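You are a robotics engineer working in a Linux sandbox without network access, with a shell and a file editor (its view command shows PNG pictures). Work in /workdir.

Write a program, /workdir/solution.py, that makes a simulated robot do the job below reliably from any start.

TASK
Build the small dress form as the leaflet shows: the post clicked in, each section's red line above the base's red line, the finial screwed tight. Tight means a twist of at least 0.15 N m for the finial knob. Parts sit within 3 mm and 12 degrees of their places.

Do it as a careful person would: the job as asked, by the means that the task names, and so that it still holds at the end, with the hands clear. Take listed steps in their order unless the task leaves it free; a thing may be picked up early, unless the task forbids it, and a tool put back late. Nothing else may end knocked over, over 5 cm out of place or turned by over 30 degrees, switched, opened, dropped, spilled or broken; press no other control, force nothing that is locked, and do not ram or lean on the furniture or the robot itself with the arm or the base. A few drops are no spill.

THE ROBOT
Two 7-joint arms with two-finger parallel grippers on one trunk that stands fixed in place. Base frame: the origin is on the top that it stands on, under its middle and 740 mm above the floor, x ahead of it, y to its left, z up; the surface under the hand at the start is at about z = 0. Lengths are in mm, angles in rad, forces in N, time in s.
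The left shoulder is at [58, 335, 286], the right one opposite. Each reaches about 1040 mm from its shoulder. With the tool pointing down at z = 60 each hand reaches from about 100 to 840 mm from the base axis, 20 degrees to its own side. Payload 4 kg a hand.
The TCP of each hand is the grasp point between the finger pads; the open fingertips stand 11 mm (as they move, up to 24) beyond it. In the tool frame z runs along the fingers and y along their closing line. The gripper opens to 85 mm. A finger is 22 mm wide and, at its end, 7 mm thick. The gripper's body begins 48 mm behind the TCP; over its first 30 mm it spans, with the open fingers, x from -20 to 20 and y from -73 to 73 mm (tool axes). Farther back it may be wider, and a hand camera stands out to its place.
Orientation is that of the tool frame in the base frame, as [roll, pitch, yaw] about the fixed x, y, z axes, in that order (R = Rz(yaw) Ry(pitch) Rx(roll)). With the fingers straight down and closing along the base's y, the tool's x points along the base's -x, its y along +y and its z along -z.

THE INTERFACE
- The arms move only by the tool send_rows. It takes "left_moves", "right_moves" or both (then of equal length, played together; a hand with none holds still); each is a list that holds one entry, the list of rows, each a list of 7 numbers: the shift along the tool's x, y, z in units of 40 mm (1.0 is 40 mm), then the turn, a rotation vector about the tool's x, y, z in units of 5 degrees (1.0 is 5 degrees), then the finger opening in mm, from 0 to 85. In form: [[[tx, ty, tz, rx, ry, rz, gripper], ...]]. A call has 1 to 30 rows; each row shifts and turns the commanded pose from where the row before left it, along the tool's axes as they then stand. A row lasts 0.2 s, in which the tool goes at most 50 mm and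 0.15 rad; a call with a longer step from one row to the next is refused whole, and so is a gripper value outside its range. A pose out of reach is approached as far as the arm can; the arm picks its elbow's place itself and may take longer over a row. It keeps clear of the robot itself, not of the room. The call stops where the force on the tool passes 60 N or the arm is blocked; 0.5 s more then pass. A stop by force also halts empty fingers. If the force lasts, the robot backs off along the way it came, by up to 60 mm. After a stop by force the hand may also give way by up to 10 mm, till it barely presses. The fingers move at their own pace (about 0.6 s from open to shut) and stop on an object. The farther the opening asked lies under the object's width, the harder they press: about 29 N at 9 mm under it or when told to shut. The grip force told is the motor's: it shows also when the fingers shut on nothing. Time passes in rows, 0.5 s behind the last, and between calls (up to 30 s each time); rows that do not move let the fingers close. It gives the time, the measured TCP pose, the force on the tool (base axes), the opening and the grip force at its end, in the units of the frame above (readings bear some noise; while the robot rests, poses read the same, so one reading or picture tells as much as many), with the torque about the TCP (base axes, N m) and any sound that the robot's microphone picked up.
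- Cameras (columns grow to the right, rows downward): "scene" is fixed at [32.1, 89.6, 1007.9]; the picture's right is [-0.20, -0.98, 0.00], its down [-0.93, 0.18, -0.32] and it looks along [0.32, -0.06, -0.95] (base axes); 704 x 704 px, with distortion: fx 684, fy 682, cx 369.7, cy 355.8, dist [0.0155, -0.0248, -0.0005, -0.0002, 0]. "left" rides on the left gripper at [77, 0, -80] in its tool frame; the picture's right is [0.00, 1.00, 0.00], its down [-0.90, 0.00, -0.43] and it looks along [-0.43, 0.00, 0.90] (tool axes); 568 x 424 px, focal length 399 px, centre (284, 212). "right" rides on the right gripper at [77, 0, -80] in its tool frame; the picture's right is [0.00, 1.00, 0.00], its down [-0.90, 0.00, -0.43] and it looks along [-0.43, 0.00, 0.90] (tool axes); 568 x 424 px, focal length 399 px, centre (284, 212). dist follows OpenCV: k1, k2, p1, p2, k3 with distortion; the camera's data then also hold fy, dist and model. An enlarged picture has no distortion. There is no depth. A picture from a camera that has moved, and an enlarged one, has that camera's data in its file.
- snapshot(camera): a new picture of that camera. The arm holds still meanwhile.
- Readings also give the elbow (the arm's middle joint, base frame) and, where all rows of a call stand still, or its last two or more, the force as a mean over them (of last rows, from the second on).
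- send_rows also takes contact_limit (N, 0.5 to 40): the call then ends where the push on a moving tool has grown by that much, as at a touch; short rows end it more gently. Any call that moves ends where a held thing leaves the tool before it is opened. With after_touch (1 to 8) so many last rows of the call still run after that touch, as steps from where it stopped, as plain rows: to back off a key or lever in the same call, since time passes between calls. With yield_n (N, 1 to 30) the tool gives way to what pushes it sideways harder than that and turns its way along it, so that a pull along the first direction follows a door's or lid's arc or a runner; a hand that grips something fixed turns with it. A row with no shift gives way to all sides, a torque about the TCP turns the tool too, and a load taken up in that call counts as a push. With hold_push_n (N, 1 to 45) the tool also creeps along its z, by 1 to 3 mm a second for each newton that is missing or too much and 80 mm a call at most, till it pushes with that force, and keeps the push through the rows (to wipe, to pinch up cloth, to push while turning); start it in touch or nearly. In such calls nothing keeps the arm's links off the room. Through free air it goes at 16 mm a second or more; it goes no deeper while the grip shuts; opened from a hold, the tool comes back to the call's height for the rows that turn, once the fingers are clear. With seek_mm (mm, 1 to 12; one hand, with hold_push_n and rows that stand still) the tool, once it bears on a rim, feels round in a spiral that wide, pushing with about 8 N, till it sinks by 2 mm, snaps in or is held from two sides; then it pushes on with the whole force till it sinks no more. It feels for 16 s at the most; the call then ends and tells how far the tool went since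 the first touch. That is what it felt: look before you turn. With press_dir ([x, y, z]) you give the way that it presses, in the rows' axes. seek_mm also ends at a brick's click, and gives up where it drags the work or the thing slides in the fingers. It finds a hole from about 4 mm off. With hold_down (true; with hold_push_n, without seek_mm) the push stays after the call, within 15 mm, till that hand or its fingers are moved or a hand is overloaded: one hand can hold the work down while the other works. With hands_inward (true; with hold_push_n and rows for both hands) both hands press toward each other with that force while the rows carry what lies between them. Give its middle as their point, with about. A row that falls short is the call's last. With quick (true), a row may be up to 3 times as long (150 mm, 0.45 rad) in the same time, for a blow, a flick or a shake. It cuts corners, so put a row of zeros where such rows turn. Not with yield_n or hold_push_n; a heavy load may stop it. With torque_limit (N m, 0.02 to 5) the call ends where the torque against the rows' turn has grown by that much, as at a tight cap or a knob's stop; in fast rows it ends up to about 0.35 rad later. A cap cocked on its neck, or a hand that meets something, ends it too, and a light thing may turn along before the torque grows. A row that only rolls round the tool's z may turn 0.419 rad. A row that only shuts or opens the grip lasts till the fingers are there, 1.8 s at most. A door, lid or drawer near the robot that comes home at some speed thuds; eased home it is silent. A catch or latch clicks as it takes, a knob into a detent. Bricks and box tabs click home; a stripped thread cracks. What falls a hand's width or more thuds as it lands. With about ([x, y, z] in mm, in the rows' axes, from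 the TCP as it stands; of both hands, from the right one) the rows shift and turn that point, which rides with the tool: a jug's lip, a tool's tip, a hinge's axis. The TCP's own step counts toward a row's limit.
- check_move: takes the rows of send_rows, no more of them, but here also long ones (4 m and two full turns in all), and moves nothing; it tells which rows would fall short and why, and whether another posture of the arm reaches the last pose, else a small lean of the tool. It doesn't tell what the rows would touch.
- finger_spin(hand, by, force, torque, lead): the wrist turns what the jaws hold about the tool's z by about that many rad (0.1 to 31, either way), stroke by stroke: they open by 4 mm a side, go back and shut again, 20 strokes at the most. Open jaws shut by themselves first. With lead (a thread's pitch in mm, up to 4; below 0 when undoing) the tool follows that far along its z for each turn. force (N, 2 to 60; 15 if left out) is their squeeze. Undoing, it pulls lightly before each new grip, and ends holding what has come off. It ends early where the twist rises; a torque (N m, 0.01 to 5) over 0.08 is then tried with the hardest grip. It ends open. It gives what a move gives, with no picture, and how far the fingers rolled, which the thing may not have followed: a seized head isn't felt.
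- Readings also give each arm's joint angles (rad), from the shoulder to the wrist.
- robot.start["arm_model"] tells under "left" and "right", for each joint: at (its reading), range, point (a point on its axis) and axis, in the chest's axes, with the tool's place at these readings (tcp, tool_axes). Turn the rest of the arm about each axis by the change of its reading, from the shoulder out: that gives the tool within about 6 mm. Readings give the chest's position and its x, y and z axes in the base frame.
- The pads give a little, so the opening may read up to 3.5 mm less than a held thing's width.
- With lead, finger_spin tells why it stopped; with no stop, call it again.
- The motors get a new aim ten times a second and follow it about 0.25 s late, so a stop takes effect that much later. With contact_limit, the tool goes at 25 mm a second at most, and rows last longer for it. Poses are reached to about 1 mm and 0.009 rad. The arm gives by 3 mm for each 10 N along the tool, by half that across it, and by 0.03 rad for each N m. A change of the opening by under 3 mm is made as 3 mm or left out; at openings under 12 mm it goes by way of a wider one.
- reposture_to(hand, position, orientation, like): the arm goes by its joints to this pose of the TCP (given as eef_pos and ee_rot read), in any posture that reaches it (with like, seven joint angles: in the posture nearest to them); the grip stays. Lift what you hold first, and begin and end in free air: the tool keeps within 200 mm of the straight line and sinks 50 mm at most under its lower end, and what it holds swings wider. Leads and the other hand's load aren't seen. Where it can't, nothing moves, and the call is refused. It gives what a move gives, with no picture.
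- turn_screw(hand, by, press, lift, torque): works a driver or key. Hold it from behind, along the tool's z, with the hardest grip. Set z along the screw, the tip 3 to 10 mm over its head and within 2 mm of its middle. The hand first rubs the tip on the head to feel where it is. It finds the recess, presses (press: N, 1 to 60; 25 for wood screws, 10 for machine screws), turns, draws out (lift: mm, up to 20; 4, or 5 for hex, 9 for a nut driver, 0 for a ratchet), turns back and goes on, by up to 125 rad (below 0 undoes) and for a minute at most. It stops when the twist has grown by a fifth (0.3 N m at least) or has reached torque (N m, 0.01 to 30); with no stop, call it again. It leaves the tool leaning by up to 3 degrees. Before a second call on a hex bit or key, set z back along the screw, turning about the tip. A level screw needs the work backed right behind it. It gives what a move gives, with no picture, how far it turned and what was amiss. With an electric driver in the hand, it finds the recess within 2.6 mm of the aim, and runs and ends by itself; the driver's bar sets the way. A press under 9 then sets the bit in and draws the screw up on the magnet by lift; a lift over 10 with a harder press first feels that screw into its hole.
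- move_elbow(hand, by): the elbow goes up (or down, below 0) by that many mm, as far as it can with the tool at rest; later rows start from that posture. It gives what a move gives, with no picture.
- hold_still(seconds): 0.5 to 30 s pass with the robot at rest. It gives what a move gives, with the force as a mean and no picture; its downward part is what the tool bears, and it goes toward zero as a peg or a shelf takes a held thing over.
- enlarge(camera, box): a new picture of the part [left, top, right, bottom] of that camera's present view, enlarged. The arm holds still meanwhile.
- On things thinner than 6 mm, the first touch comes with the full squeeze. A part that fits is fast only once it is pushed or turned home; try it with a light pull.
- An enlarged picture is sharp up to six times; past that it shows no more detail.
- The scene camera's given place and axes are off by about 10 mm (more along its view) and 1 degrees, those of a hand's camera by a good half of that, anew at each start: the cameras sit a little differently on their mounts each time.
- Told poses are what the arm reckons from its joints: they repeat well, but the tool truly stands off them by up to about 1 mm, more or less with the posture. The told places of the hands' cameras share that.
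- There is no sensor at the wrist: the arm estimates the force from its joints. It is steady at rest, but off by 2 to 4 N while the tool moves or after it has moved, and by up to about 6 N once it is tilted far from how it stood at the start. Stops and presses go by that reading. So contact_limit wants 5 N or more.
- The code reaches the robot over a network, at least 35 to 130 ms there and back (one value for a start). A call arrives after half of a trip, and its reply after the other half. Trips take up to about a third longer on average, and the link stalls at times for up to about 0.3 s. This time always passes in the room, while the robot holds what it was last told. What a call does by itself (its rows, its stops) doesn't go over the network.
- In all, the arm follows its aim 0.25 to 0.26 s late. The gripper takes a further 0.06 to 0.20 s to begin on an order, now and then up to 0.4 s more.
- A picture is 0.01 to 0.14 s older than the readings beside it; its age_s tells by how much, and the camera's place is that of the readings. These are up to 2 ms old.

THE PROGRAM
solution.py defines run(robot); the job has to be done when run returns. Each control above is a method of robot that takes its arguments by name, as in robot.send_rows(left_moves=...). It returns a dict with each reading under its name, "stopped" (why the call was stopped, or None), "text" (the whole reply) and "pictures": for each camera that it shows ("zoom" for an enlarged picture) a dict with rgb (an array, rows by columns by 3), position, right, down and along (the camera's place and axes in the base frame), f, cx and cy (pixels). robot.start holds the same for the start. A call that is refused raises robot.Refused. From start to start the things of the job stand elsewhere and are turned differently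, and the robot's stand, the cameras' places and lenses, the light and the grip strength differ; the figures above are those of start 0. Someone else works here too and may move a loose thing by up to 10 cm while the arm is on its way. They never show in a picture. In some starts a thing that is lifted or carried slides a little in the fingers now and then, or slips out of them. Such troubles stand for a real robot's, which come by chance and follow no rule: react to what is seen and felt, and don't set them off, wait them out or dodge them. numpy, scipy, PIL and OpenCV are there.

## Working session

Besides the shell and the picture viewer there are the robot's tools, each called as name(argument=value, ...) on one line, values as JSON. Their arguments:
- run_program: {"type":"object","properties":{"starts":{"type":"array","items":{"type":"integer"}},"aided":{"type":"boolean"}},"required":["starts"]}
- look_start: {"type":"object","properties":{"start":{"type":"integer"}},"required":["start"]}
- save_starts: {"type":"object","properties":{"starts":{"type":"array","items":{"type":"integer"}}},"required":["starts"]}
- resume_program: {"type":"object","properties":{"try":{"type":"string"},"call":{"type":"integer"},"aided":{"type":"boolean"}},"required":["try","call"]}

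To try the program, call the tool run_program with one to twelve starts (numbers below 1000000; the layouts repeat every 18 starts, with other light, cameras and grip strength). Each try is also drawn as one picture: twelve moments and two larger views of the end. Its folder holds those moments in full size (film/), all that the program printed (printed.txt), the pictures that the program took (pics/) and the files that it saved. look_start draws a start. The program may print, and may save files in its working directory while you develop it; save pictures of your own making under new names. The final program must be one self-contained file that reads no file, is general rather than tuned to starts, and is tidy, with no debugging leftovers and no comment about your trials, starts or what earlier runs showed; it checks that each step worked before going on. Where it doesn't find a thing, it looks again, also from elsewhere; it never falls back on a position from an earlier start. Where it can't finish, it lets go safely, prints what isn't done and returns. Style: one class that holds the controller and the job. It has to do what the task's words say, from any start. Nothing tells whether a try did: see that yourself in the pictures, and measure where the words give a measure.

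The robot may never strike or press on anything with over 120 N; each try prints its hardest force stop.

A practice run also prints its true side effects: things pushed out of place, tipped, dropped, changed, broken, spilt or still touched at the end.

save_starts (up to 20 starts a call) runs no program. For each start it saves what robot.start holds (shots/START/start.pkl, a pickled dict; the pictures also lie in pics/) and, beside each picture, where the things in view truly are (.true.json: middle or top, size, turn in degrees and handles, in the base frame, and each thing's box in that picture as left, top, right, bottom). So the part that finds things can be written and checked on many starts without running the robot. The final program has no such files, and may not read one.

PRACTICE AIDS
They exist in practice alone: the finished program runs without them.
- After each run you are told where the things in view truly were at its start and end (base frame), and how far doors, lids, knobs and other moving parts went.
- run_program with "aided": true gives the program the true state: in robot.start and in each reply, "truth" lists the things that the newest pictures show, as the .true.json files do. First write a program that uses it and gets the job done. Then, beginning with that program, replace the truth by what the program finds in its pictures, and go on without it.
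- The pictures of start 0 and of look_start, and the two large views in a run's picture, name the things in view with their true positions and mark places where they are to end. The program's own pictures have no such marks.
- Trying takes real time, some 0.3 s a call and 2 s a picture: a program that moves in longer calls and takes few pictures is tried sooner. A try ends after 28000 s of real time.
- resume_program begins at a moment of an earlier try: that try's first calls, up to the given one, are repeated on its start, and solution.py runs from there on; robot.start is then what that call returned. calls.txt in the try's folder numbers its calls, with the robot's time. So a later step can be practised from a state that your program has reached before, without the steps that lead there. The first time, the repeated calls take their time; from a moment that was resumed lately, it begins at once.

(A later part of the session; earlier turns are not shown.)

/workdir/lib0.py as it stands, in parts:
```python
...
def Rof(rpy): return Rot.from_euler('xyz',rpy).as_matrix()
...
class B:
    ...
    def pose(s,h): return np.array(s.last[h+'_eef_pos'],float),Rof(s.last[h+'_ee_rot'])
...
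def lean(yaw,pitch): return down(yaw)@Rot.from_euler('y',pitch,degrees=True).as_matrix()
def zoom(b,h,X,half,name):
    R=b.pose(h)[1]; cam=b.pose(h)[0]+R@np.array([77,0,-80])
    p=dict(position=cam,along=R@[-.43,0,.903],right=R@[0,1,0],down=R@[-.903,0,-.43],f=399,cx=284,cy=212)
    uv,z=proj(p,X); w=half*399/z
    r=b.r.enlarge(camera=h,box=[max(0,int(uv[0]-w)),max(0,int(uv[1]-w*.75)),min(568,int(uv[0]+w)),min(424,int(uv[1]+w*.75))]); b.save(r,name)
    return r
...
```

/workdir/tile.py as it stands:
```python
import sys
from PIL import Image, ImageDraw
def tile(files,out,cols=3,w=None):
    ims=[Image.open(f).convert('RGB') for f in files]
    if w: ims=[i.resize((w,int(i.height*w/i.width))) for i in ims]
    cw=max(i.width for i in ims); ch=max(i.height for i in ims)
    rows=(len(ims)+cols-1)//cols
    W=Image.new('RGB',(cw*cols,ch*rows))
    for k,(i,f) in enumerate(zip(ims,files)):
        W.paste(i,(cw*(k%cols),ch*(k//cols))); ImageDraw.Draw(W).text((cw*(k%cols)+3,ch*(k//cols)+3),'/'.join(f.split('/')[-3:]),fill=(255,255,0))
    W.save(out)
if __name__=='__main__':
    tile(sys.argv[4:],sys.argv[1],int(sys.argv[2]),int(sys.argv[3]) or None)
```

View /workdir/v/a.png

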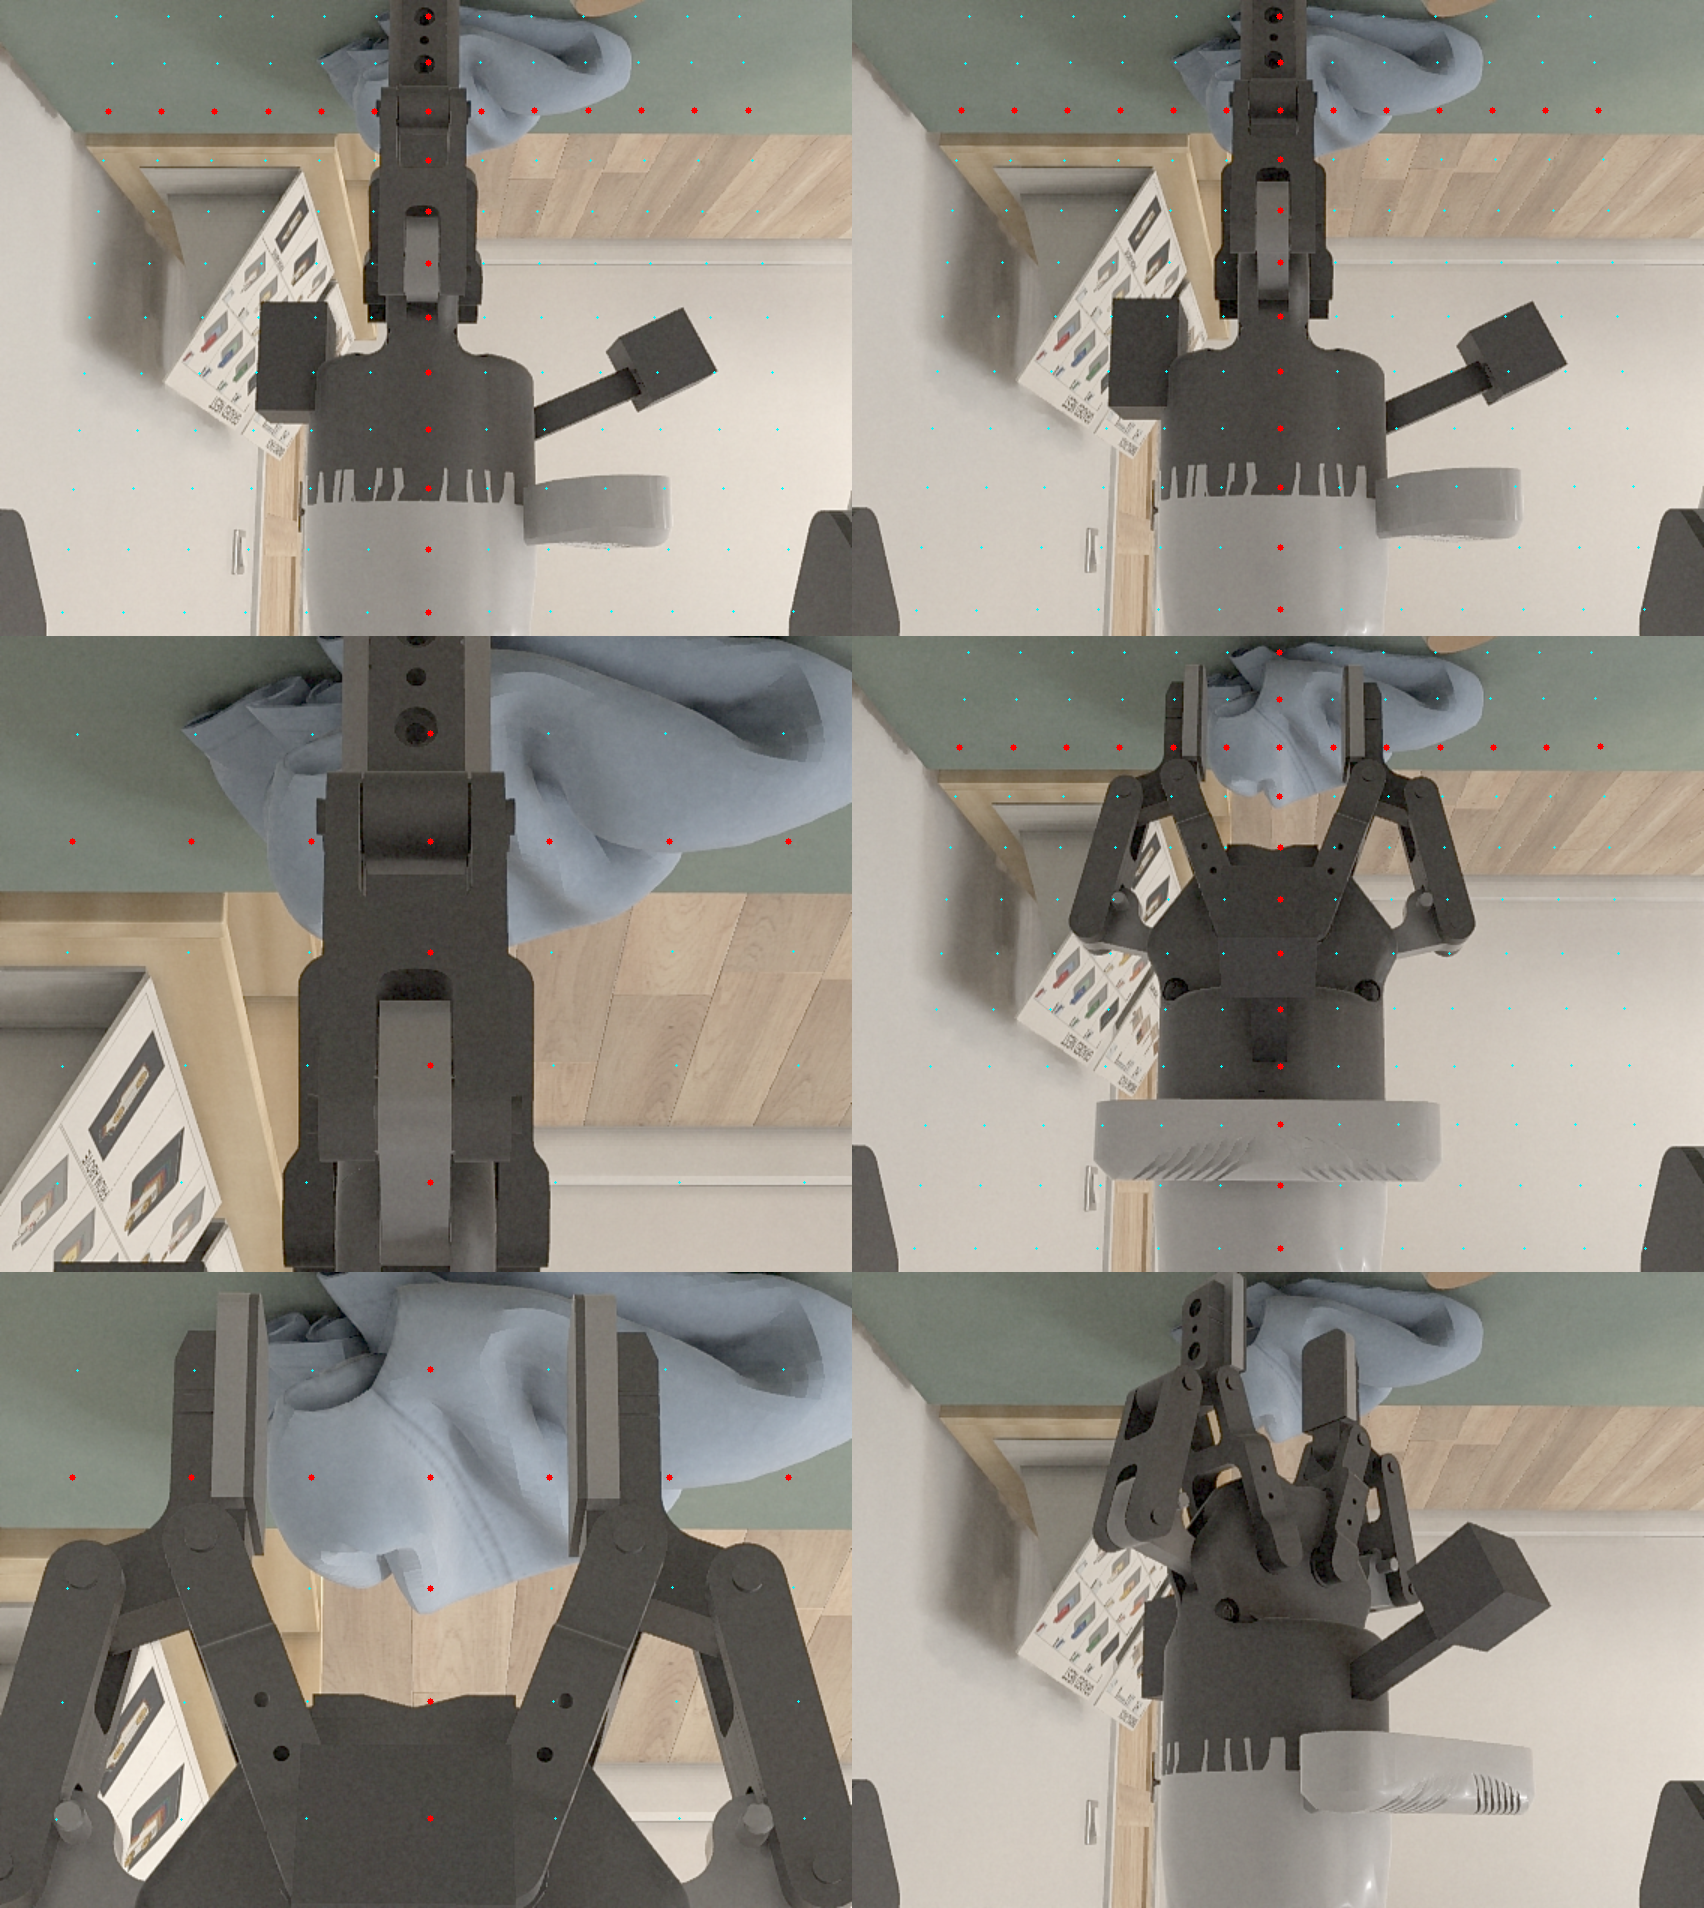

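```bash
cd /workdir; cat > t2.py <<'EOF'
from lib0 import *
def L(n): return pickle.load(open(f'runs/004_start0/{n}_zoom.pkl','rb'))['pic']
def back(p,uv,z):
    uv=np.array(uv,float); d=p['along']+np.outer((uv[:,0]-p['cx'])/p['f'],p['right'])+np.outer((uv[:,1]-p['cy'])/p['f'],p['down'])
    return p['position']+d*((z-p['position'][2])/d[:,2])[:,None]
def sides(X): return np.round(np.linalg.norm(X-np.roll(X,1,0),axis=1),2),np.round(X.mean(0),1)
o=lambda i:np.array([568*(i%3),424*(i//3)])
print('socket',sides(back(L('socket'),np.array([[781,1478],[882,1481],[881,1533],[780,1531]])-o(10),28)))
print('waist',sides(back(L('waist'),np.array([[819,244],[881,260],[870,293],[809,277]])-o(1),54)))
print('bust',sides(back(L('bust'),np.array([[1398,230],[1454,257],[1436,287],[1380,260]])-o(2),51)))
print('foot',np.round(back(L('postfoot'),np.array([[1028,599],[1024,667],[826,595],[826,663],[765,592],[765,662]])-o(4),31),1))
print('tip',np.round(back(L('posttip'),np.array([[1405,594],[1405,664]])-o(5),31),1),np.round(back(L('posttip'),np.array([[1278,618],[1340,601],[1340,636]])-o(5),27),1))
print('disc',np.round(back(L('disc'),np.array([[246,1478],[292,1478],[163,1472],[374,1472]])-o(9),19),1))
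for i in range(18):
    d=pickle.load(open(f'shots/{i}/start.pkl','rb')); print(i,d['pictures']['left']['f'],d['pictures']['right']['f'],d['pictures']['left']['rgb'].shape,[k for k in d['pictures']['left'] if k in('dist','fy')], d['chest position'], d['arm_model']['left']['point'][0], np.round(Rof(d['left_ee_rot']).T@(d['pictures']['left']['position']-d['left_eef_pos']),1), np.round(Rof(d['left_ee_rot']).T@d['pictures']['left']['along'],4))
EOF
python3 t2.py; python3 tile.py v/a.png 6 340 shots/{0,1,2,3,4,5,6,7,8,9,10,11,12,13,14,15,16,17}/pics/000_{left,right}.png
```

```text
socket (array([ 8.85, 14.98,  8.69, 15.24]), array([393.8,   6.6,  28. ]))
waist (array([ 9.54, 15.81,  9.69, 15.83]), array([421.6, 216.9,  54. ]))
bust (array([ 9.43, 15.62,  9.56, 15.85]), array([294.2, 231.9,  51. ]))
foot [[ 399.2 -158.1   31. ]
 [ 412.3 -157.9   31. ]
 [ 398.6 -192.7   31. ]
 [ 411.7 -192.7   31. ]
 [ 398.1 -203.2   31. ]
 [ 411.5 -203.5   31. ]]
tip [[ 395.  -380.7   31. ]
 [ 408.3 -380.8   31. ]] [[ 401.2 -403.1   27. ]
 [ 398.  -392.1   27. ]
 [ 404.7 -392.3   27. ]]
disc [[ 272.2 -211.2   19. ]
 [ 272.3 -204.    19. ]
 [ 271.2 -224.1   19. ]
 [ 271.3 -191.3   19. ]]
0 398.9 398.9 (424, 568, 3) [] [0.0, 0.2, 285.8] [60.0, 330.0, -128.3] [ 77.1   0.1 -81. ] [-4.291e-01 -4.000e-04  9.033e-01]
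1 398.9 398.9 (424, 568, 3) [] [-0.0, 0.1, 285.7] [60.0, 330.0, -128.3] [ 76.9  -0.2 -81. ] [-4.300e-01 -6.000e-04  9.028e-01]
2 398.9 398.9 (424, 568, 3) [] [0.1, -0.0, 285.9] [60.0, 330.0, -128.3] [ 77.6   0.2 -80.1] [-0.43    0.001   0.9028]
3 398.9 398.9 (424, 568, 3) [] [0.0, -0.1, 285.8] [60.0, 330.0, -128.3] [ 76.9  -0.1 -80.6] [-0.4309  0.0015  0.9025]
4 398.9 398.9 (424, 568, 3) [] [0.0, 0.1, 285.7] [60.0, 330.0, -128.3] [ 77.1  -0.2 -80.5] [-4.316e-01  6.000e-04  9.020e-01]
5 398.9 398.9 (424, 568, 3) [] [0.0, 0.0, 285.9] [60.0, 330.0, -128.3] [ 76.9  -0.2 -80.5] [-4.294e-01 -4.000e-04  9.031e-01]
6 398.9 398.9 (424, 568, 3) [] [0.0, 0.0, 285.6] [60.0, 330.0, -128.3] [ 76.5  -0.1 -81. ] [-4.297e-01  6.000e-04  9.030e-01]
7 398.9 398.9 (424, 568, 3) [] [0.1, -0.1, 285.8] [60.0, 330.0, -128.3] [ 77.    0.1 -80.6] [-4.308e-01  4.000e-04  9.024e-01]
8 398.9 398.9 (424, 568, 3) [] [-0.1, 0.0, 285.9] [60.0, 330.0, -128.3] [ 77.3   0.1 -81.1] [-4.288e-01 -8.000e-04  9.034e-01]
9 398.9 398.9 (424, 568, 3) [] [-0.1, 0.0, 285.7] [60.0, 330.0, -128.3] [ 77.1  -0.2 -80.5] [-0.4293 -0.001   0.9032]
10 398.9 398.9 (424, 568, 3) [] [-0.3, -0.1, 285.8] [60.0, 330.0, -128.3] [ 76.9  -0.2 -80.9] [-0.43    0.0019  0.9028]
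11 398.9 398.9 (424, 568, 3) [] [0.1, 0.0, 286.0] [60.0, 330.0, -128.3] [ 76.5  -0.2 -80.6] [-4.308e-01 -2.000e-04  9.024e-01]
12 398.9 398.9 (424, 568, 3) [] [-0.0, -0.1, 285.9] [60.0, 330.0, -128.3] [ 76.7  -0.3 -80.6] [-0.429   0.0012  0.9033]
13 398.9 398.9 (424, 568, 3) [] [-0.0, -0.0, 286.0] [60.0, 330.0, -128.3] [ 76.7   0.2 -81.3] [-4.300e-01  1.000e-04  9.029e-01]
14 398.9 398.9 (424, 568, 3) [] [-0.2, -0.0, 285.9] [60.0, 330.0, -128.3] [ 76.8   0.1 -81. ] [-4.304e-01 -6.000e-04  9.027e-01]
15 398.9 398.9 (424, 568, 3) [] [-0.0, -0.1, 285.9] [60.0, 330.0, -128.3] [ 76.9  -0.  -80.8] [-0.4306  0.0011  0.9025]
16 398.9 398.9 (424, 568, 3) [] [0.2, 0.1, 285.7] [60.0, 330.0, -128.3] [ 77.1   0.6 -81.1] [-0.4317 -0.0014  0.902 ]
17 398.9 398.9 (424, 568, 3) [] [-0.1, -0.1, 285.9] [60.0, 330.0, -128.3] [ 76.8   0.2 -80.8] [-4.298e-01  1.000e-04  9.029e-01]
```

View /workdir/v/a.png

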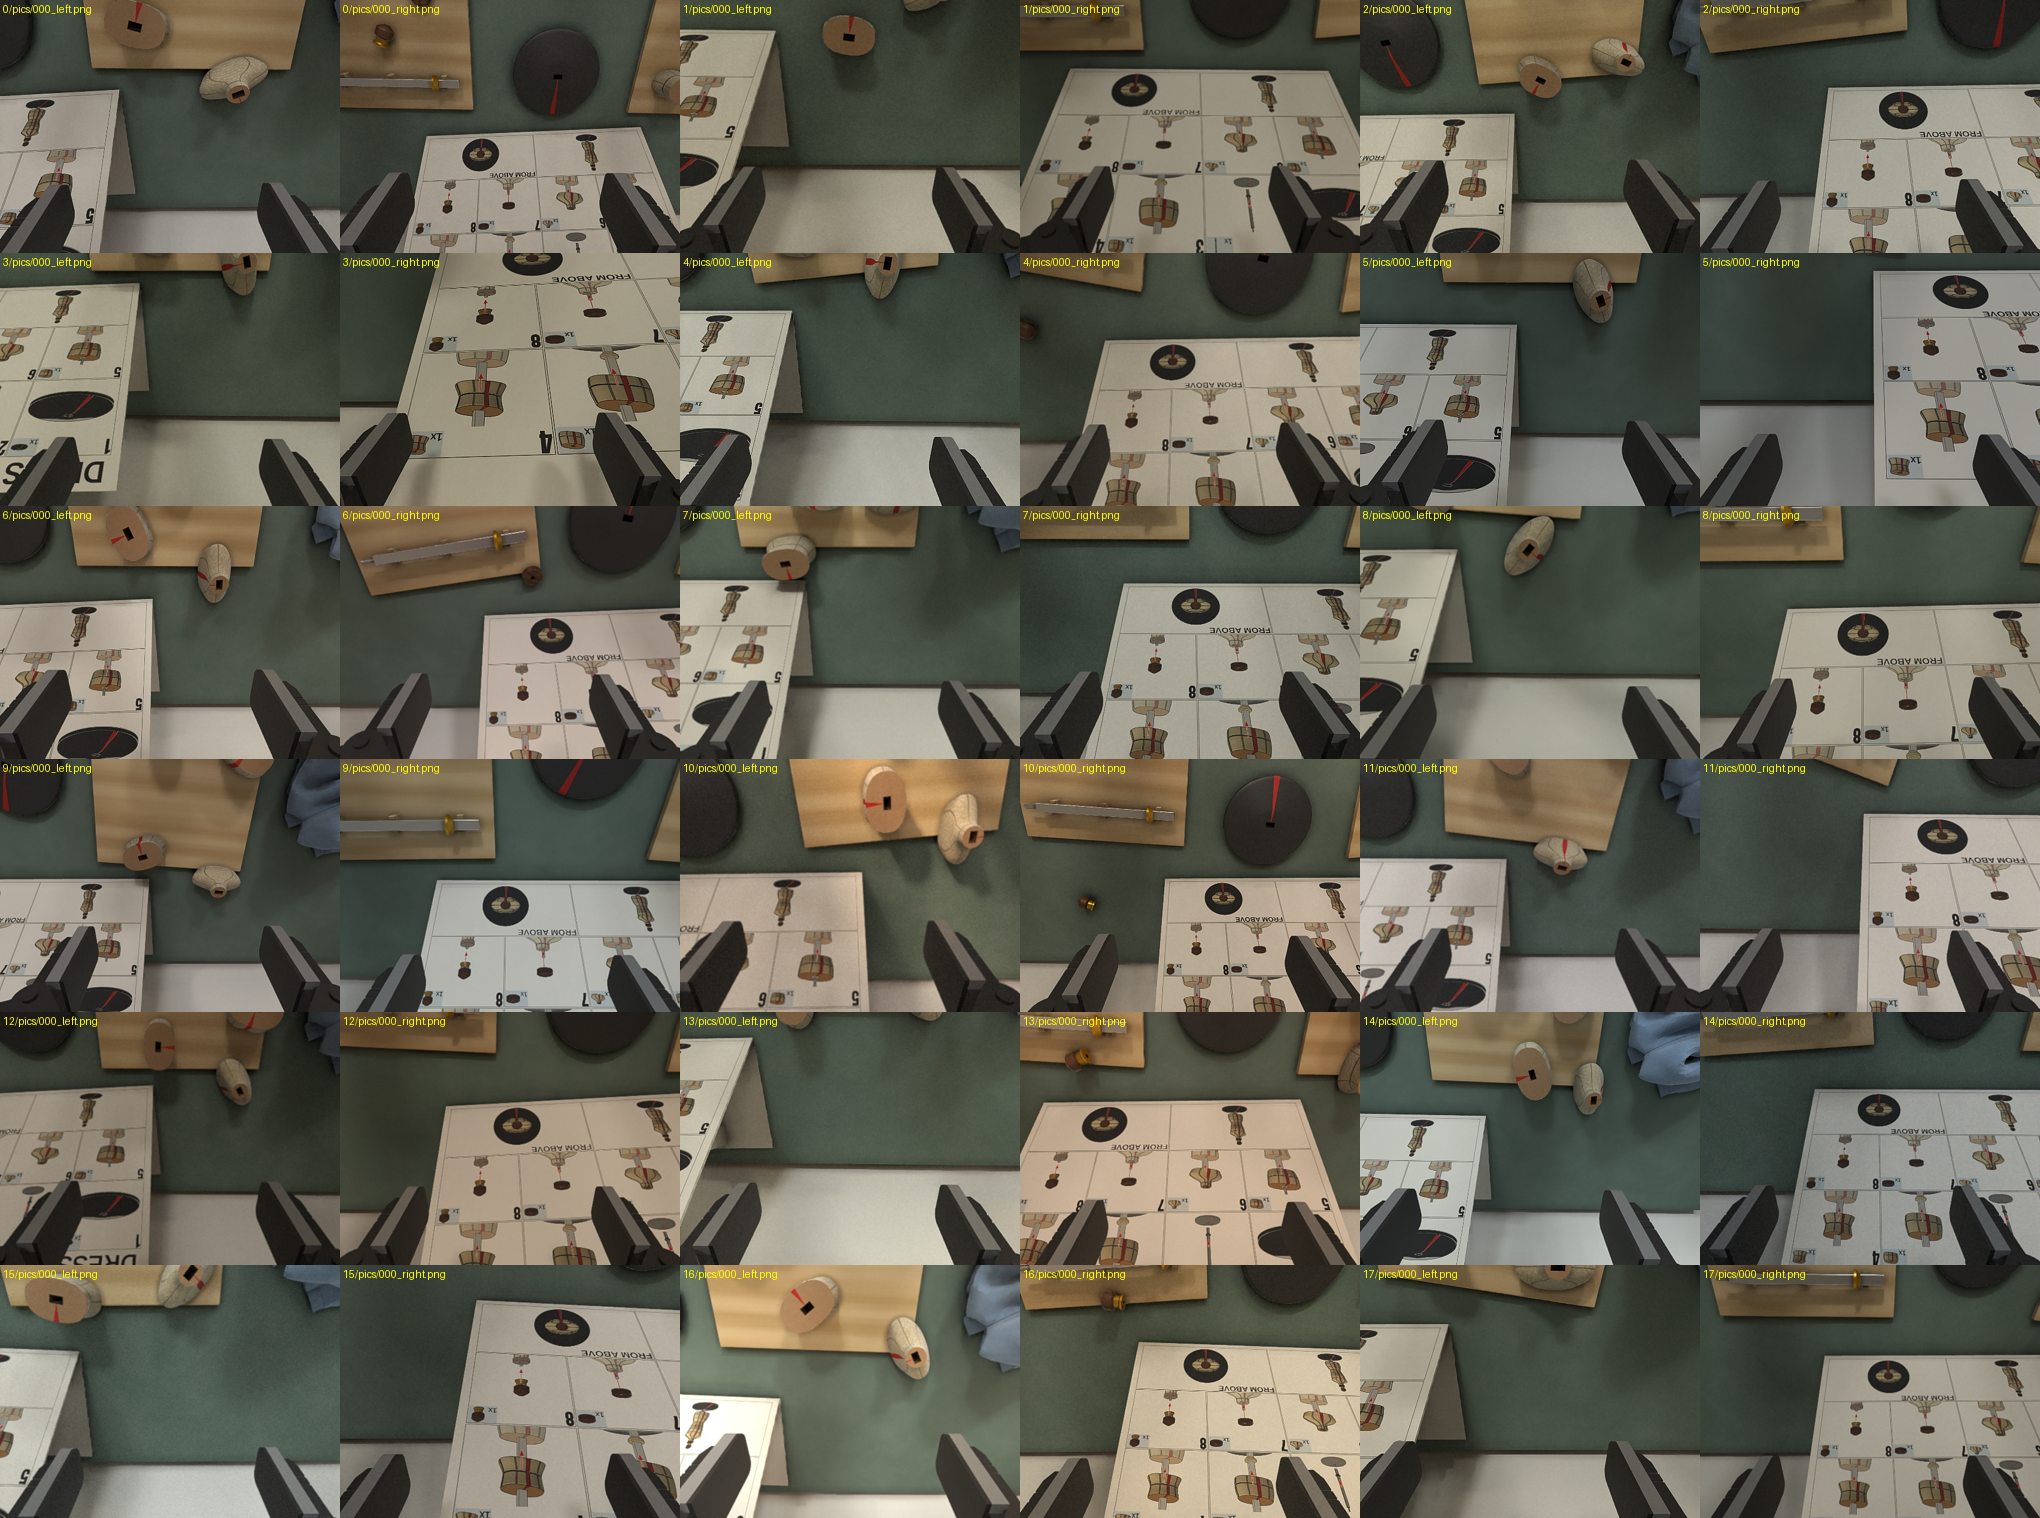

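```bash
cd /workdir; cat >> lib0.py <<'EOF'
def brief(r,h):
    t=[l for l in r['text'].split('\n') if not any(l.startswith(k) for k in('chest','left_','right_','time_s'))]
    print('  ',h,r[h+'_eef_pos'],r[h+'_ee_rot'],'F',r[h+'_force'],'M',r[h+'_moment'],'w',r[h+'_width'],r[h+'_finger_force'],'q',r[h+'_joint angles'],'|',r['stopped'],'|',t)
class M(B):
    def __init__(s,robot):
        B.__init__(s,robot); s.ang={'left':np.zeros(2),'right':np.zeros(2)}
    def path(s,h,p,yaw,pitch,g,step=40):
        p0,R0=s.pose(h); a0=s.ang[h]; a1=np.array([yaw,pitch],float); d=np.array(p)-p0
        n=int(max(1,np.ceil(np.linalg.norm(d)/step),np.ceil(np.linalg.norm(a1-a0)/7.5)))
        out=[]; R=R0
        for i in range(1,n+1):
            Rn=lean(*(a0+(a1-a0)*i/n))
            out.append([float(x) for x in [*(R.T@d/n/40),*(Rot.from_matrix(R.T@Rn).as_rotvec(degrees=True)/5),g]]); R=Rn
        return out
    def mv(s,h,p,yaw=None,pitch=None,g=None,step=40,**kw):
        if g is not None: s.grip[h]=g
        yaw=s.ang[h][0] if yaw is None else yaw; pitch=s.ang[h][1] if pitch is None else pitch
        rows=s.path(h,p,yaw,pitch,s.grip[h],step); s.ang[h]=np.array([yaw,pitch],float)
        for i in range(0,len(rows),30):
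            s.last=s.r.send_rows(**{h+'_moves':[rows[i:i+30]]},**kw)
            if s.last['stopped']: break
        print('goal',np.round(p,1),yaw,pitch); brief(s.last,h); return s.last
    def still(s,h,n=1,g=None,**kw):
        if g is not None: s.grip[h]=g
        s.last=s.r.send_rows(**{h+'_moves':[[[0,0,0,0,0,0,s.grip[h]]]*n]},**kw); print('still',kw); brief(s.last,h); return s.last
def truth(r): return {t['name']:t for t in r['truth']}
EOF
cat lib0.py > solution.py; cat >> solution.py <<'EOF'
def run(robot):
    b=M(robot); T=truth(robot.start); h='right'
    b.mv('left',[330,330,350])
    def cam():
        p=robot.snapshot(camera=h)['pictures'][h]; P,R=b.pose(h); print('   cam',p['position'],p['along'],p['right'],np.round(R.T@(p['position']-P),2))
    b.mv(h,[350,-250,300]); cam()
    for i in range(3):
        b.still(h,2); cam()
    for i in range(4):
        b.last=robot.send_rows(right_moves=[[[0.25*(-1)**i,0,0,0,0,0,85]]]); brief(b.last,h); cam()
    print(robot.check_move(right_moves=[[[0,0,0,0,0,-18,85],[0,0,0,0,9,0,85]]]))
    print(robot.check_move(right_moves=[[[0,0,0,0,0,60,85],[0,0,0,0,9,0,85],[-20,0,0,0,0,0,85]]]))
    c=np.array(T['form post']['centre']); y=T['form post']['yaw']; u=np.array([-np.sin(np.radians(y)),np.cos(np.radians(y)),0])
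    G=c+u*44; R=lean(y-90,45); tcp=G-R[:,2]*13
    b.mv(h,tcp+[0,0,80],y-90,45,g=40); robot.snapshot(camera=h)
    b.mv(h,tcp,step=20,contact_limit=10); robot.snapshot(camera=h)
    b.still(h,1,g=0); robot.snapshot(camera=h)
    b.mv(h,tcp+[0,0,60],step=20); b.mv(h,tcp+[0,0,220])
    base=np.array(T['dress form base']['centre']); by=T['dress form base']['yaw']-90
    yaw=(by+90)%180-90; R=lean(yaw,-45)
    at=lambda z: np.array([base[0],base[1],z+78])-R[:,2]*13
    b.mv(h,tcp+[0,0,220],yaw,-45)
    b.mv(h,at(120)); b.mv(h,at(36),step=20)
    robot.snapshot(camera=h); zoom(b,h,[base[0],base[1],40],40,'hover'); print(robot.snapshot(camera='scene')['truth'])
    b.mv(h,at(22),step=2,contact_limit=6); zoom(b,h,[base[0],base[1],40],40,'touch')
    b.still(h,2,hold_push_n=25,seek_mm=4,press_dir=[float(x) for x in R.T@[0,0,-1]]); zoom(b,h,[base[0],base[1],40],40,'in')
    print(robot.snapshot(camera='scene')['truth'])
    b.still(h,1,g=40)
    b.mv(h,b.pose(h)[0]-R[:,2]*60)
EOF
```

```text
(no output)
```

run_program(starts=[10], aided=true)

```text
start 10: the program crashed; ended at 28 s after 32 calls; force stops 0; side effects: form post is still touched; picture: runs/006_start10/film.png
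truly, at the start (base frame, mm): dress form base middle [405.0, -90.0, 14.0], turned -94.0 degrees; hip section middle [237.0, 234.0, 32.0], turned 40.0 degrees; waist section middle [403.0, 173.0, 32.0], turned 5.0 degrees; bust section middle [252.0, 144.0, 30.0], turned -171.0 degrees; shoulder section middle [441.0, 278.0, 33.0], turned -178.0 degrees; neck disc middle [259.0, -249.0, 14.0], turned -21.0 degrees; form post middle [385.0, -370.0, 27.0], turned -3.0 degrees; finial knob middle [566.0, -430.0, 14.0], turned -13.0 degrees; torso parts board middle [346.0, 191.0, 5.0], turned -84.0 degrees; dress form leaflet middle [607.0, -59.0, 133.0], turned -89.0 degrees; post parts board middle [340.0, -368.0, 14.0], turned -93.0 degrees; blue sample shorts middle [349.0, 443.0, 31.0], its own corners (two of the hem, then the upper outer ends) [[308.0, 403.0, 1.0], [435.0, 431.0, 2.0], [400.0, 480.0, 2.0], [264.0, 490.0, 1.0]], the middle of its top edge [353.0, 551.0, 4.0], 23% lying open
truly, at the end (base frame, mm): dress form base middle [405.0, -90.0, 14.0], turned -94.0 degrees; hip section middle [237.0, 234.0, 32.0], turned 40.0 degrees; waist section middle [403.0, 173.0, 32.0], turned 5.0 degrees; bust section middle [252.0, 144.0, 30.0], turned -171.0 degrees; shoulder section middle [441.0, 278.0, 33.0], turned -178.0 degrees; neck disc middle [259.0, -249.0, 14.0], turned -21.0 degrees; form post middle [400.0, -330.0, 292.0], turned 83.0 degrees; finial knob middle [566.0, -430.0, 14.0], turned -13.0 degrees; post parts board middle [340.0, -368.0, 14.0], turned -93.0 degrees; blue sample shorts middle [349.0, 443.0, 31.0], its own corners (two of the hem, then the upper outer ends) [[308.0, 403.0, 1.0], [435.0, 431.0, 2.0], [400.0, 480.0,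 2.0], [264.0, 490.0, 1.0]], the middle of its top edge [353.0, 551.0, 4.0], 23% lying open; torso parts board middle [346.0, 191.0, 5.0], turned -84.0 degrees; dress form leaflet middle [607.0, -59.0, 133.0], turned -89.0 degrees
's z of: [6.283, -2.443]"]
goal [ 386.8 -335.2  256.2] -93.0 45.0
   right [387.6, -336.0, 256.8] [-3.137, -0.785, 1.511] F [2.0, -0.8, -4.0] M [0.13, 0.18, 0.41] w 14.0 32.5 q [-1.326, 0.588, -1.04, 1.894, -0.278, 1.168, 1.965] | None | ["right joints allow a turn about the tool's z of: [5.585, -2.793]"]
goal [ 386.8 -335.2  256.2] -4.0 -45
   right [386.9, -334.7, 256.2] [-3.138, 0.716, 3.012] F [0.8, 0.0, -5.4] M [-0.07, -0.04, 0.16] w 14.0 32.6 q [-0.38, -0.295, -0.382, 2.527, -0.014, 0.18, 2.997] | None | ['right hand out of reach, approached as far as the arm can: row 17 (row 17: joint 4, 7 at its end (1 is at the shoulder); short by 1.0 mm and 0.087 rad)', "right joints allow a turn about the tool's z of: [6.283, -0.873]"]
goal [395.8 -89.4 207.2] -4.0 -45.0
   right [388.0, -330.3, 256.1] [-3.141, 0.721, 3.016] F [1.3, -2.9, -3.7] M [0.26, 0.12, 0.55] w 14.0 32.6 q [-0.407, -0.297, -0.414, 2.531, -0.073, 0.169, 3.049] | None | ['right hand out of reach, approached as far as the arm can: row 1 (row 1: joint 4, 7 at its end (1 is at the shoulder); short by 31.0 mm and 0.087 rad)', "right joints allow a turn about the tool's z of: [6.283, -0.873]"]
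goal [395.8 -89.4 123.2] -4.0 -45.0
   right [388.7, -329.0, 256.6] [-3.141, 0.721, 3.016] F [2.3, -2.2, -4.2] M [0.2, 0.22, 0.4] w 14.0 32.9 q [-0.417, -0.297, -0.429, 2.527, -0.072, 0.171, 3.04] | None | ['right hand out of reach, approached as far as the arm can: row 1 (row 1: joint 4, 7 at its end (1 is at the shoulder); short by 19.0 mm and 0.087 rad)', "right joints allow a turn about the tool's z of: [6.283, -0.873]"]
Traceback (most recent call last):
  File "solution.py", line 94, in run
    robot.snapshot(camera=h); zoom(b,h,[base[0],base[1],40],40,'hover'); print(robot.snapshot(camera='scene')['truth'])
                              ~~~~^^^^^^^^^^^^^^^^^^^^^^^^^^^^^^^^^^^^^
  File "solution.py", line 38, in zoom
    r=b.r.enlarge(camera=h,box=[max(0,int(uv[0]-w)),max(0,int(uv[1]-w*.75)),min(568,int(uv[0]+w)),min(424,int(uv[1]+w*.75))]); b.save(r,name)
Refused: 730 is not a number from 0 to 568
```

```bash
cd /workdir; cut -c1-420 runs/006_start10/printed.txt | head -42
```

```text
goal [330 330 350] 0.0 0.0
   left [330.0, 329.5, 350.9] [3.138, 0.002, 3.142] F [-1.2, -1.1, -2.1] M [0.26, -0.12, 0.05] w 85.3 0.0 q [0.581, -0.131, 0.501, 1.824, 0.066, 1.431, 3.051] | None | ["left joints allow a turn about the tool's z of: [0.0, -6.109]"]
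goal [ 350 -250  300] 0.0 0.0
   right [349.6, -250.0, 299.5] [-3.14, 0.004, -3.14] F [0.3, -1.1, -1.0] M [0.17, 0.07, 0.15] w 85.3 0.0 q [-1.042, 0.204, -1.497, 1.857, 0.216, 1.274, 2.625] | None | ["right joints allow a turn about the tool's z of: [5.76, -1.571]"]
   cam [ 273.1 -250.1  379.9] [ 4.321e-01 -5.000e-04 -9.018e-01] [-0.0015  1.     -0.0012] [ 76.18  -0.11 -80.71]
still {}
   right [349.8, -250.0, 299.8] [-3.14, 0.0, -3.14] F [0.4, -1.0, -0.8] M [0.14, 0.08, 0.13] w 85.3 0.1 q [-1.035, 0.208, -1.492, 1.855, 0.218, 1.278, 2.623] | None | ["right joints allow a turn about the tool's z of: [5.76, -1.571]"]
   cam [ 273.5 -250.1  380. ] [ 4.307e-01  1.000e-04 -9.025e-01] [-1.5e-03  1.0e+00 -6.0e-04] [ 76.3   -0.11 -80.2 ]
still {}
   right [349.8, -250.0, 299.8] [-3.14, 0.0, -3.14] F [0.4, -0.9, -0.7] M [0.12, 0.08, 0.14] w 85.3 0.2 q [-1.035, 0.208, -1.492, 1.855, 0.218, 1.278, 2.623] | None | ["right joints allow a turn about the tool's z of: [5.76, -1.571]"]
   cam [ 273.5 -250.1  380. ] [ 4.308e-01 -1.000e-04 -9.025e-01] [-1.5e-03  1.0e+00 -8.0e-04] [ 76.3   -0.11 -80.2 ]
still {}
   right [349.8, -250.0, 299.8] [-3.14, 0.0, -3.14] F [0.3, -0.9, -0.9] M [0.12, 0.07, 0.13] w 85.3 0.1 q [-1.035, 0.208, -1.492, 1.855, 0.218, 1.278, 2.623] | None | ["right joints allow a turn about the tool's z of: [5.76, -1.571]"]
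   cam [ 273.5 -250.1  380. ] [ 0.4308 -0.     -0.9025] [-1.5e-03  1.0e+00 -8.0e-04] [ 76.3   -0.11 -80.2 ]
   right [340.0, -250.0, 299.5] [-3.138, 0.002, -3.14] F [0.8, -1.0, -1.3] M [0.22, 0.25, 0.11] w 85.3 0.1 q [-1.129, 0.201, -1.592, 1.878, 0.213, 1.276, 2.618] | None | ["right joints allow a turn about the tool's z of: [5.934, -1.571]"]
   cam [ 263.9 -249.8  379.7] [ 4.311e-01 -7.000e-04 -9.023e-01] [-0.0022  1.     -0.0018] [ 7.594e+01  3.000e-02 -8.035e+01]
   right [349.7, -250.0, 299.9] [-3.14, 0.0, -3.14] F [-1.3, -1.1, -0.9] M [0.17, -0.07, 0.24] w 85.3 0.0 q [-1.035, 0.222, -1.51, 1.852, 0.232, 1.285, 2.602] | None | ["right joints allow a turn about the tool's z of: [5.76, -1.571]"]
   cam [ 273.5 -249.9  380.7] [ 0.4301  0.     -0.9028] [-1.4e-03  1.0e+00 -7.0e-04] [ 76.2    0.09 -80.8 ]
   right [339.9, -250.3, 300.1] [-3.138, 0.002, -3.14] F [0.5, -2.1, -1.2] M [0.3, 0.26, 0.21] w 85.3 0.0 q [-1.145, 0.183, -1.587, 1.876, 0.195, 1.272, 2.644] | None | ["right joints allow a turn about the tool's z of: [5.934, -1.571]"]
   cam [ 263.6 -250.2  380.5] [ 4.310e-01 -9.000e-04 -9.023e-01] [-0.0015  1.     -0.0017] [ 7.614e+01 -7.000e-02 -8.055e+01]
   right [349.8, -249.6, 300.1] [-3.14, 0.0, -3.14] F [1.6, -1.8, -1.0] M [0.22, 0.34, 0.11] w 85.3 0.0 q [-1.026, 0.199, -1.478, 1.854, 0.209, 1.278, 2.632] | None | ["right joints allow a turn about the tool's z of: [5.76, -1.571]"]
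   cam [ 273.6 -249.7  380.6] [ 0.4301 -0.     -0.9027] [-1.4e-03  1.0e+00 -6.0e-04] [ 76.2   -0.11 -80.5 ]
{'stopped': None, 'text': 'right hand would fall short: row 2 (row 2: joint 6, 7 at its end (1 is at the shoulder); short by 1.0 mm and 0.524 rad; another posture of the arm reaches the last pose)', 'right hand would fall short': 'row 2 (row 2: joint 6, 7 at its end (1 is at the shoulder); short by 1.0 mm and 0.524 rad; another posture of the arm reaches the last pose)', 'truth': [{'name': 'dress form base', 'centre'
{'stopped': None, 'text': 'right hand would fall short: row 3 (row 3: joint 6 at its end (1 is at the shoulder); short by 435.0 mm and 0.0 rad; no clear posture reaches the last pose from here)', 'right hand would fall short': 'row 3 (row 3: joint 6 at its end (1 is at the shoulder); short by 435.0 mm and 0.0 rad; no clear posture reaches the last pose from here)', 'truth': [{'name': 'dress form base', 'centre': [405
goal [ 386.8 -335.2  116.2] -93.0 45
   right [386.2, -335.9, 115.9] [-3.138, -0.786, 1.513] F [1.6, -0.8, 0.8] M [-0.23, 0.27, 0.38] w 40.5 0.1 q [-1.192, 0.866, -0.859, 2.039, -0.14, 0.798, 2.066] | None | ["right joints allow a turn about the tool's z of: [6.109, -2.443]"]
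goal [ 386.8 -335.2   36.2] -93.0 45.0
   right [387.1, -334.3, 36.0] [-3.14, -0.784, 1.517] F [2.1, -0.5, 0.9] M [-0.27, 0.25, 0.38] w 40.5 0.2 q [-1.127, 1.051, -0.759, 2.047, -0.056, 0.625, 2.112] | None | ["right joints allow a turn about the tool's z of: [6.283, -2.269]"]
still {}
   right [387.1, -334.3, 36.2] [-3.14, -0.782, 1.515] F [1.9, 0.0, 1.1] M [-0.37, 0.26, 0.3] w 14.0 32.5 q [-1.129, 1.049, -0.759, 2.049, -0.058, 0.623, 2.11] | None | ["right joints allow a turn about the tool's z of: [6.283, -2.269]"]
goal [ 386.8 -335.2   96.2] -93.0 45.0
   right [386.3, -335.6, 96.4] [3.133, -0.791, 1.532] F [2.3, -0.3, -3.4] M [0.08, 0.31, 0.46] w 14.0 33.1 q [-1.176, 0.915, -0.834, 2.042, -0.12, 0.756, 2.093] | None | ["right joints allow a turn about the tool's z of: [6.283, -2.443]"]
goal [ 386.8 -335.2  256.2] -93.0 45.0
   right [387.6, -336.0, 256.8] [-3.137, -0.785, 1.511] F [2.0, -0.8, -4.0] M [0.13, 0.18, 0.41] w 14.0 32.5 q [-1.326, 0.588, -1.04, 1.894, -0.278, 1.168, 1.965] | None | ["right joints allow a turn about the tool's z of: [5.585, -2.793]"]
goal [ 386.8 -335.2  256.2] -4.0 -45
   right [386.9, -334.7, 256.2] [-3.138, 0.716, 3.012] F [0.8, 0.0, -5.4] M [-0.07, -0.04, 0.16] w 14.0 32.6 q [-0.38, -0.295, -0.382, 2.527, -0.014, 0.18, 2.997] | None | ['right hand out of reach, approached as far as the arm can: row 17 (row 17: joint 4, 7 at its end (1 is at the shoulder); short by 1.0 mm and 0.087 rad)', "right joints allow a turn about the tool's z of: [6.283, -0.873]"]
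goal [395.8 -89.4 207.2] -4.0 -45.0
   right [388.0, -330.3, 256.1] [-3.141, 0.721, 3.016] F [1.3, -2.9, -3.7] M [0.26, 0.12, 0.55] w 14.0 32.6 q [-0.407, -0.297, -0.414, 2.531, -0.073, 0.169, 3.049] | None | ['right hand out of reach, approached as far as the arm can: row 1 (row 1: joint 4, 7 at its end (1 is at the shoulder); short by 31.0 mm and 0.087 rad)', "right joints allow a turn about the tool's z of: [6.283, -0.873]"]
goal [395.8 -89.4 123.2] -4.0 -45.0
   right [388.7, -329.0, 256.6] [-3.141, 0.721, 3.016] F [2.3, -2.2, -4.2] M [0.2, 0.22, 0.4] w 14.0 32.9 q [-0.417, -0.297, -0.429, 2.527, -0.072, 0.171, 3.04] | None | ['right hand out of reach, approached as far as the arm can: row 1 (row 1: joint 4, 7 at its end (1 is at the shoulder); short by 19.0 mm and 0.087 rad)', "right joints allow a turn about the tool's z of: [6.283, -0.873]"]
Traceback (most recent call last):
```

View /workdir/runs/006_start10/film.png

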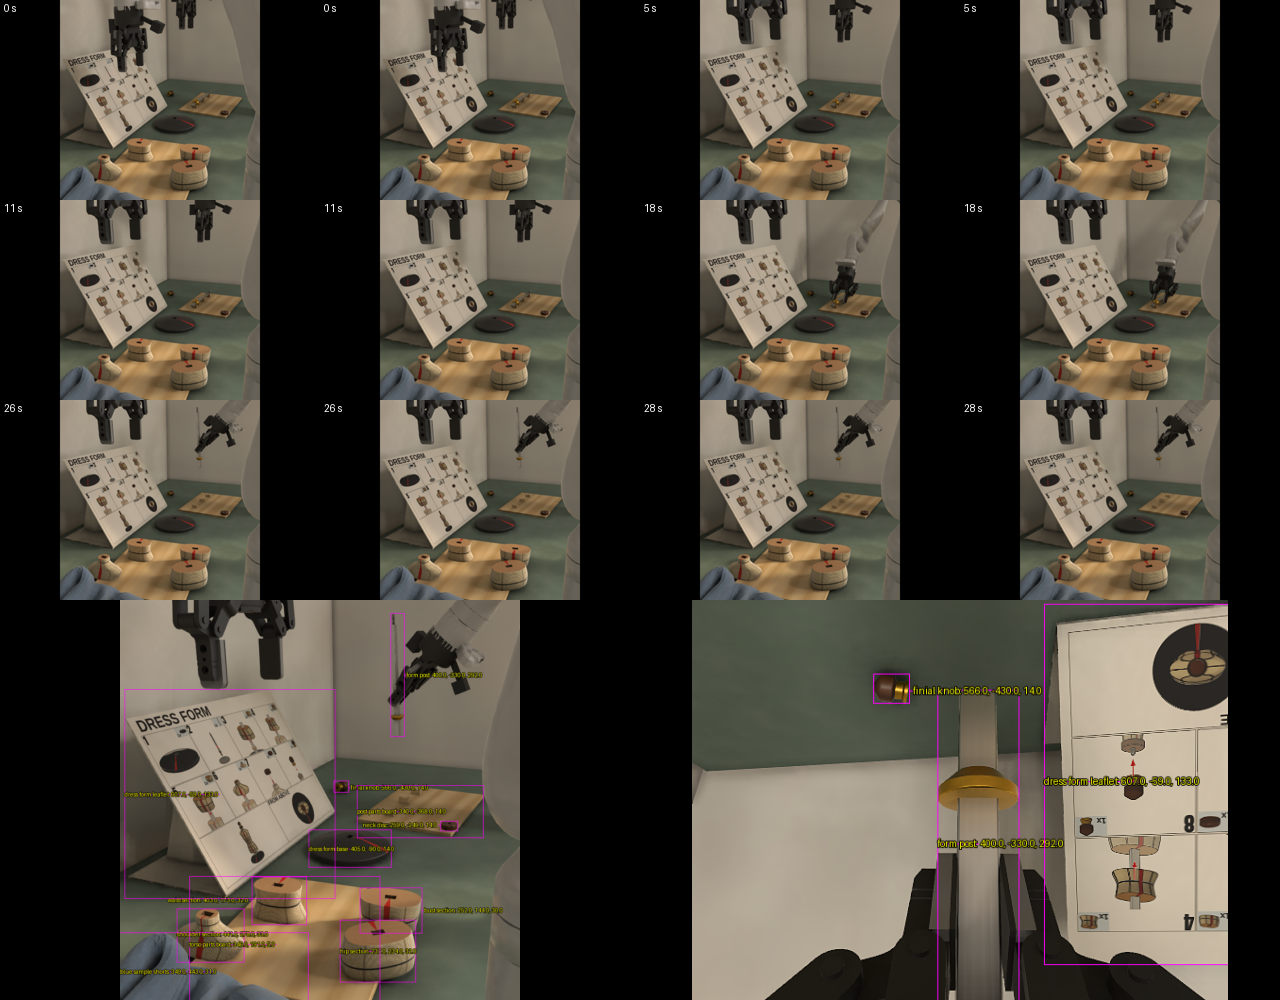

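```bash
cd /workdir; cat > t3.py <<'EOF'
from lib0 import *
import cv2
S={i:pickle.load(open(f'shots/{i}/start.pkl','rb'))['pictures']['scene'] for i in range(18)}
def ray(i,u,v):
    p=S[i]; u-=704*(i%3); v-=704*((i%6)//3)
    K=np.array([[p['f'],0,p['cx']],[0,p.get('fy',p['f']),p['cy']],[0,0,1]])
    x=cv2.undistortPoints(np.array([[[u,v]]],float),K,p.get('dist',np.zeros(5)))[0,0]
    d=p['along']+x[0]*p['right']+x[1]*p['down']; return p['position'],d/np.linalg.norm(d)
def ground(i,u,v,z=0):
    o,d=ray(i,u,v); return np.round(o+d*(z-o[2])/d[2])
def tri(*obs):
    A=np.zeros((3,3)); b=np.zeros(3)
    for o,d in (ray(*x) for x in obs):
        P=np.eye(3)-np.outer(d,d); A+=P; b+=P@o
    return np.round(np.linalg.solve(A,b))
print('far right corner 1',ground(1,1285,22),'3',ground(3,596,873),'12',ground(12,585,173),'6',ground(6,378,315),'10',ground(10,1085,982))
print('far left 3',ground(3,97,942),'near left',ground(3,63,1284),'12',ground(12,90,227))
print('leaflet 0',ground(0,238,298),'4',ground(4,975,1005),ground(4,1234,1039),ground(4,972,826,265),'16',ground(16,1000,1005),ground(16,1254,1005),ground(16,987,826,265))
print('bracket front',tri((0,418,547),(1,1168,480),(4,1022,1269),(2,1888,383),(14,1945,420)))
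print('pole foot',tri((0,428,610),(1,1200,525),(2,1925,383),(14,2000,415),(11,1990,1108)))
print('pole knee',ground(2,2016,65,800),[ (i,np.round(S[i]['position'])) for i in range(18)])
for i,u,v in[(2,2016,65),(14,2105,70),(11,2092,720)]:
    o,d=ray(i,u,v); print(np.round(o+d*(0-o[1])/d[1]))
EOF
python3 t3.py
```

```text
far right corner 1 [ 671. -733.   -0.] 3 [ 638. -772.    0.] 12 [ 684. -745.    0.] 6 [ 739. -654.    0.] 10 [ 701. -732.    0.]
far left 3 [635. 559.   0.] near left [-134.  561.    0.] 12 [677. 650.   0.]
leaflet 0 [507. 210.   0.] 4 [468. 165.   0.] [ 472. -260.    0.] [618. 161. 265.] 16 [504.  82.   0.] [ 486. -333.    0.] [643.  72. 265.]
bracket front [ 63.   4. 103.]
pole foot [-19.   2. 110.]
pole knee [-392.  882.  800.] [(0, array([  32.,   90., 1008.])), (1, array([  40.,  160., 1014.])), (2, array([-636., 1777.,  852.])), (3, array([-97., -11., 779.])), (4, array([  59.,  -60., 1026.])), (5, array([ -15., -101., 1057.])), (6, array([ 73., 815., 340.])), (7, array([ 45., 778., 527.])), (8, array([-197.,  248., 1329.])), (9, array([  0., 491., 830.])), (10, array([ 74., 723., 374.])), (11, array([-442., 1392.,  572.])), (12, array([-99.,  -8., 786.])), (13, array([-72., -54., 998.])), (14, array([-313., 1366.,  564.])), (15, array([  53.,   59., 1010.])), (16, array([   9.,  -18., 1008.])), (17, array([-15., 412., 894.]))]
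[-151.    0.  749.]
[-141.    0.  595.]
[-139.    0.  651.]
```

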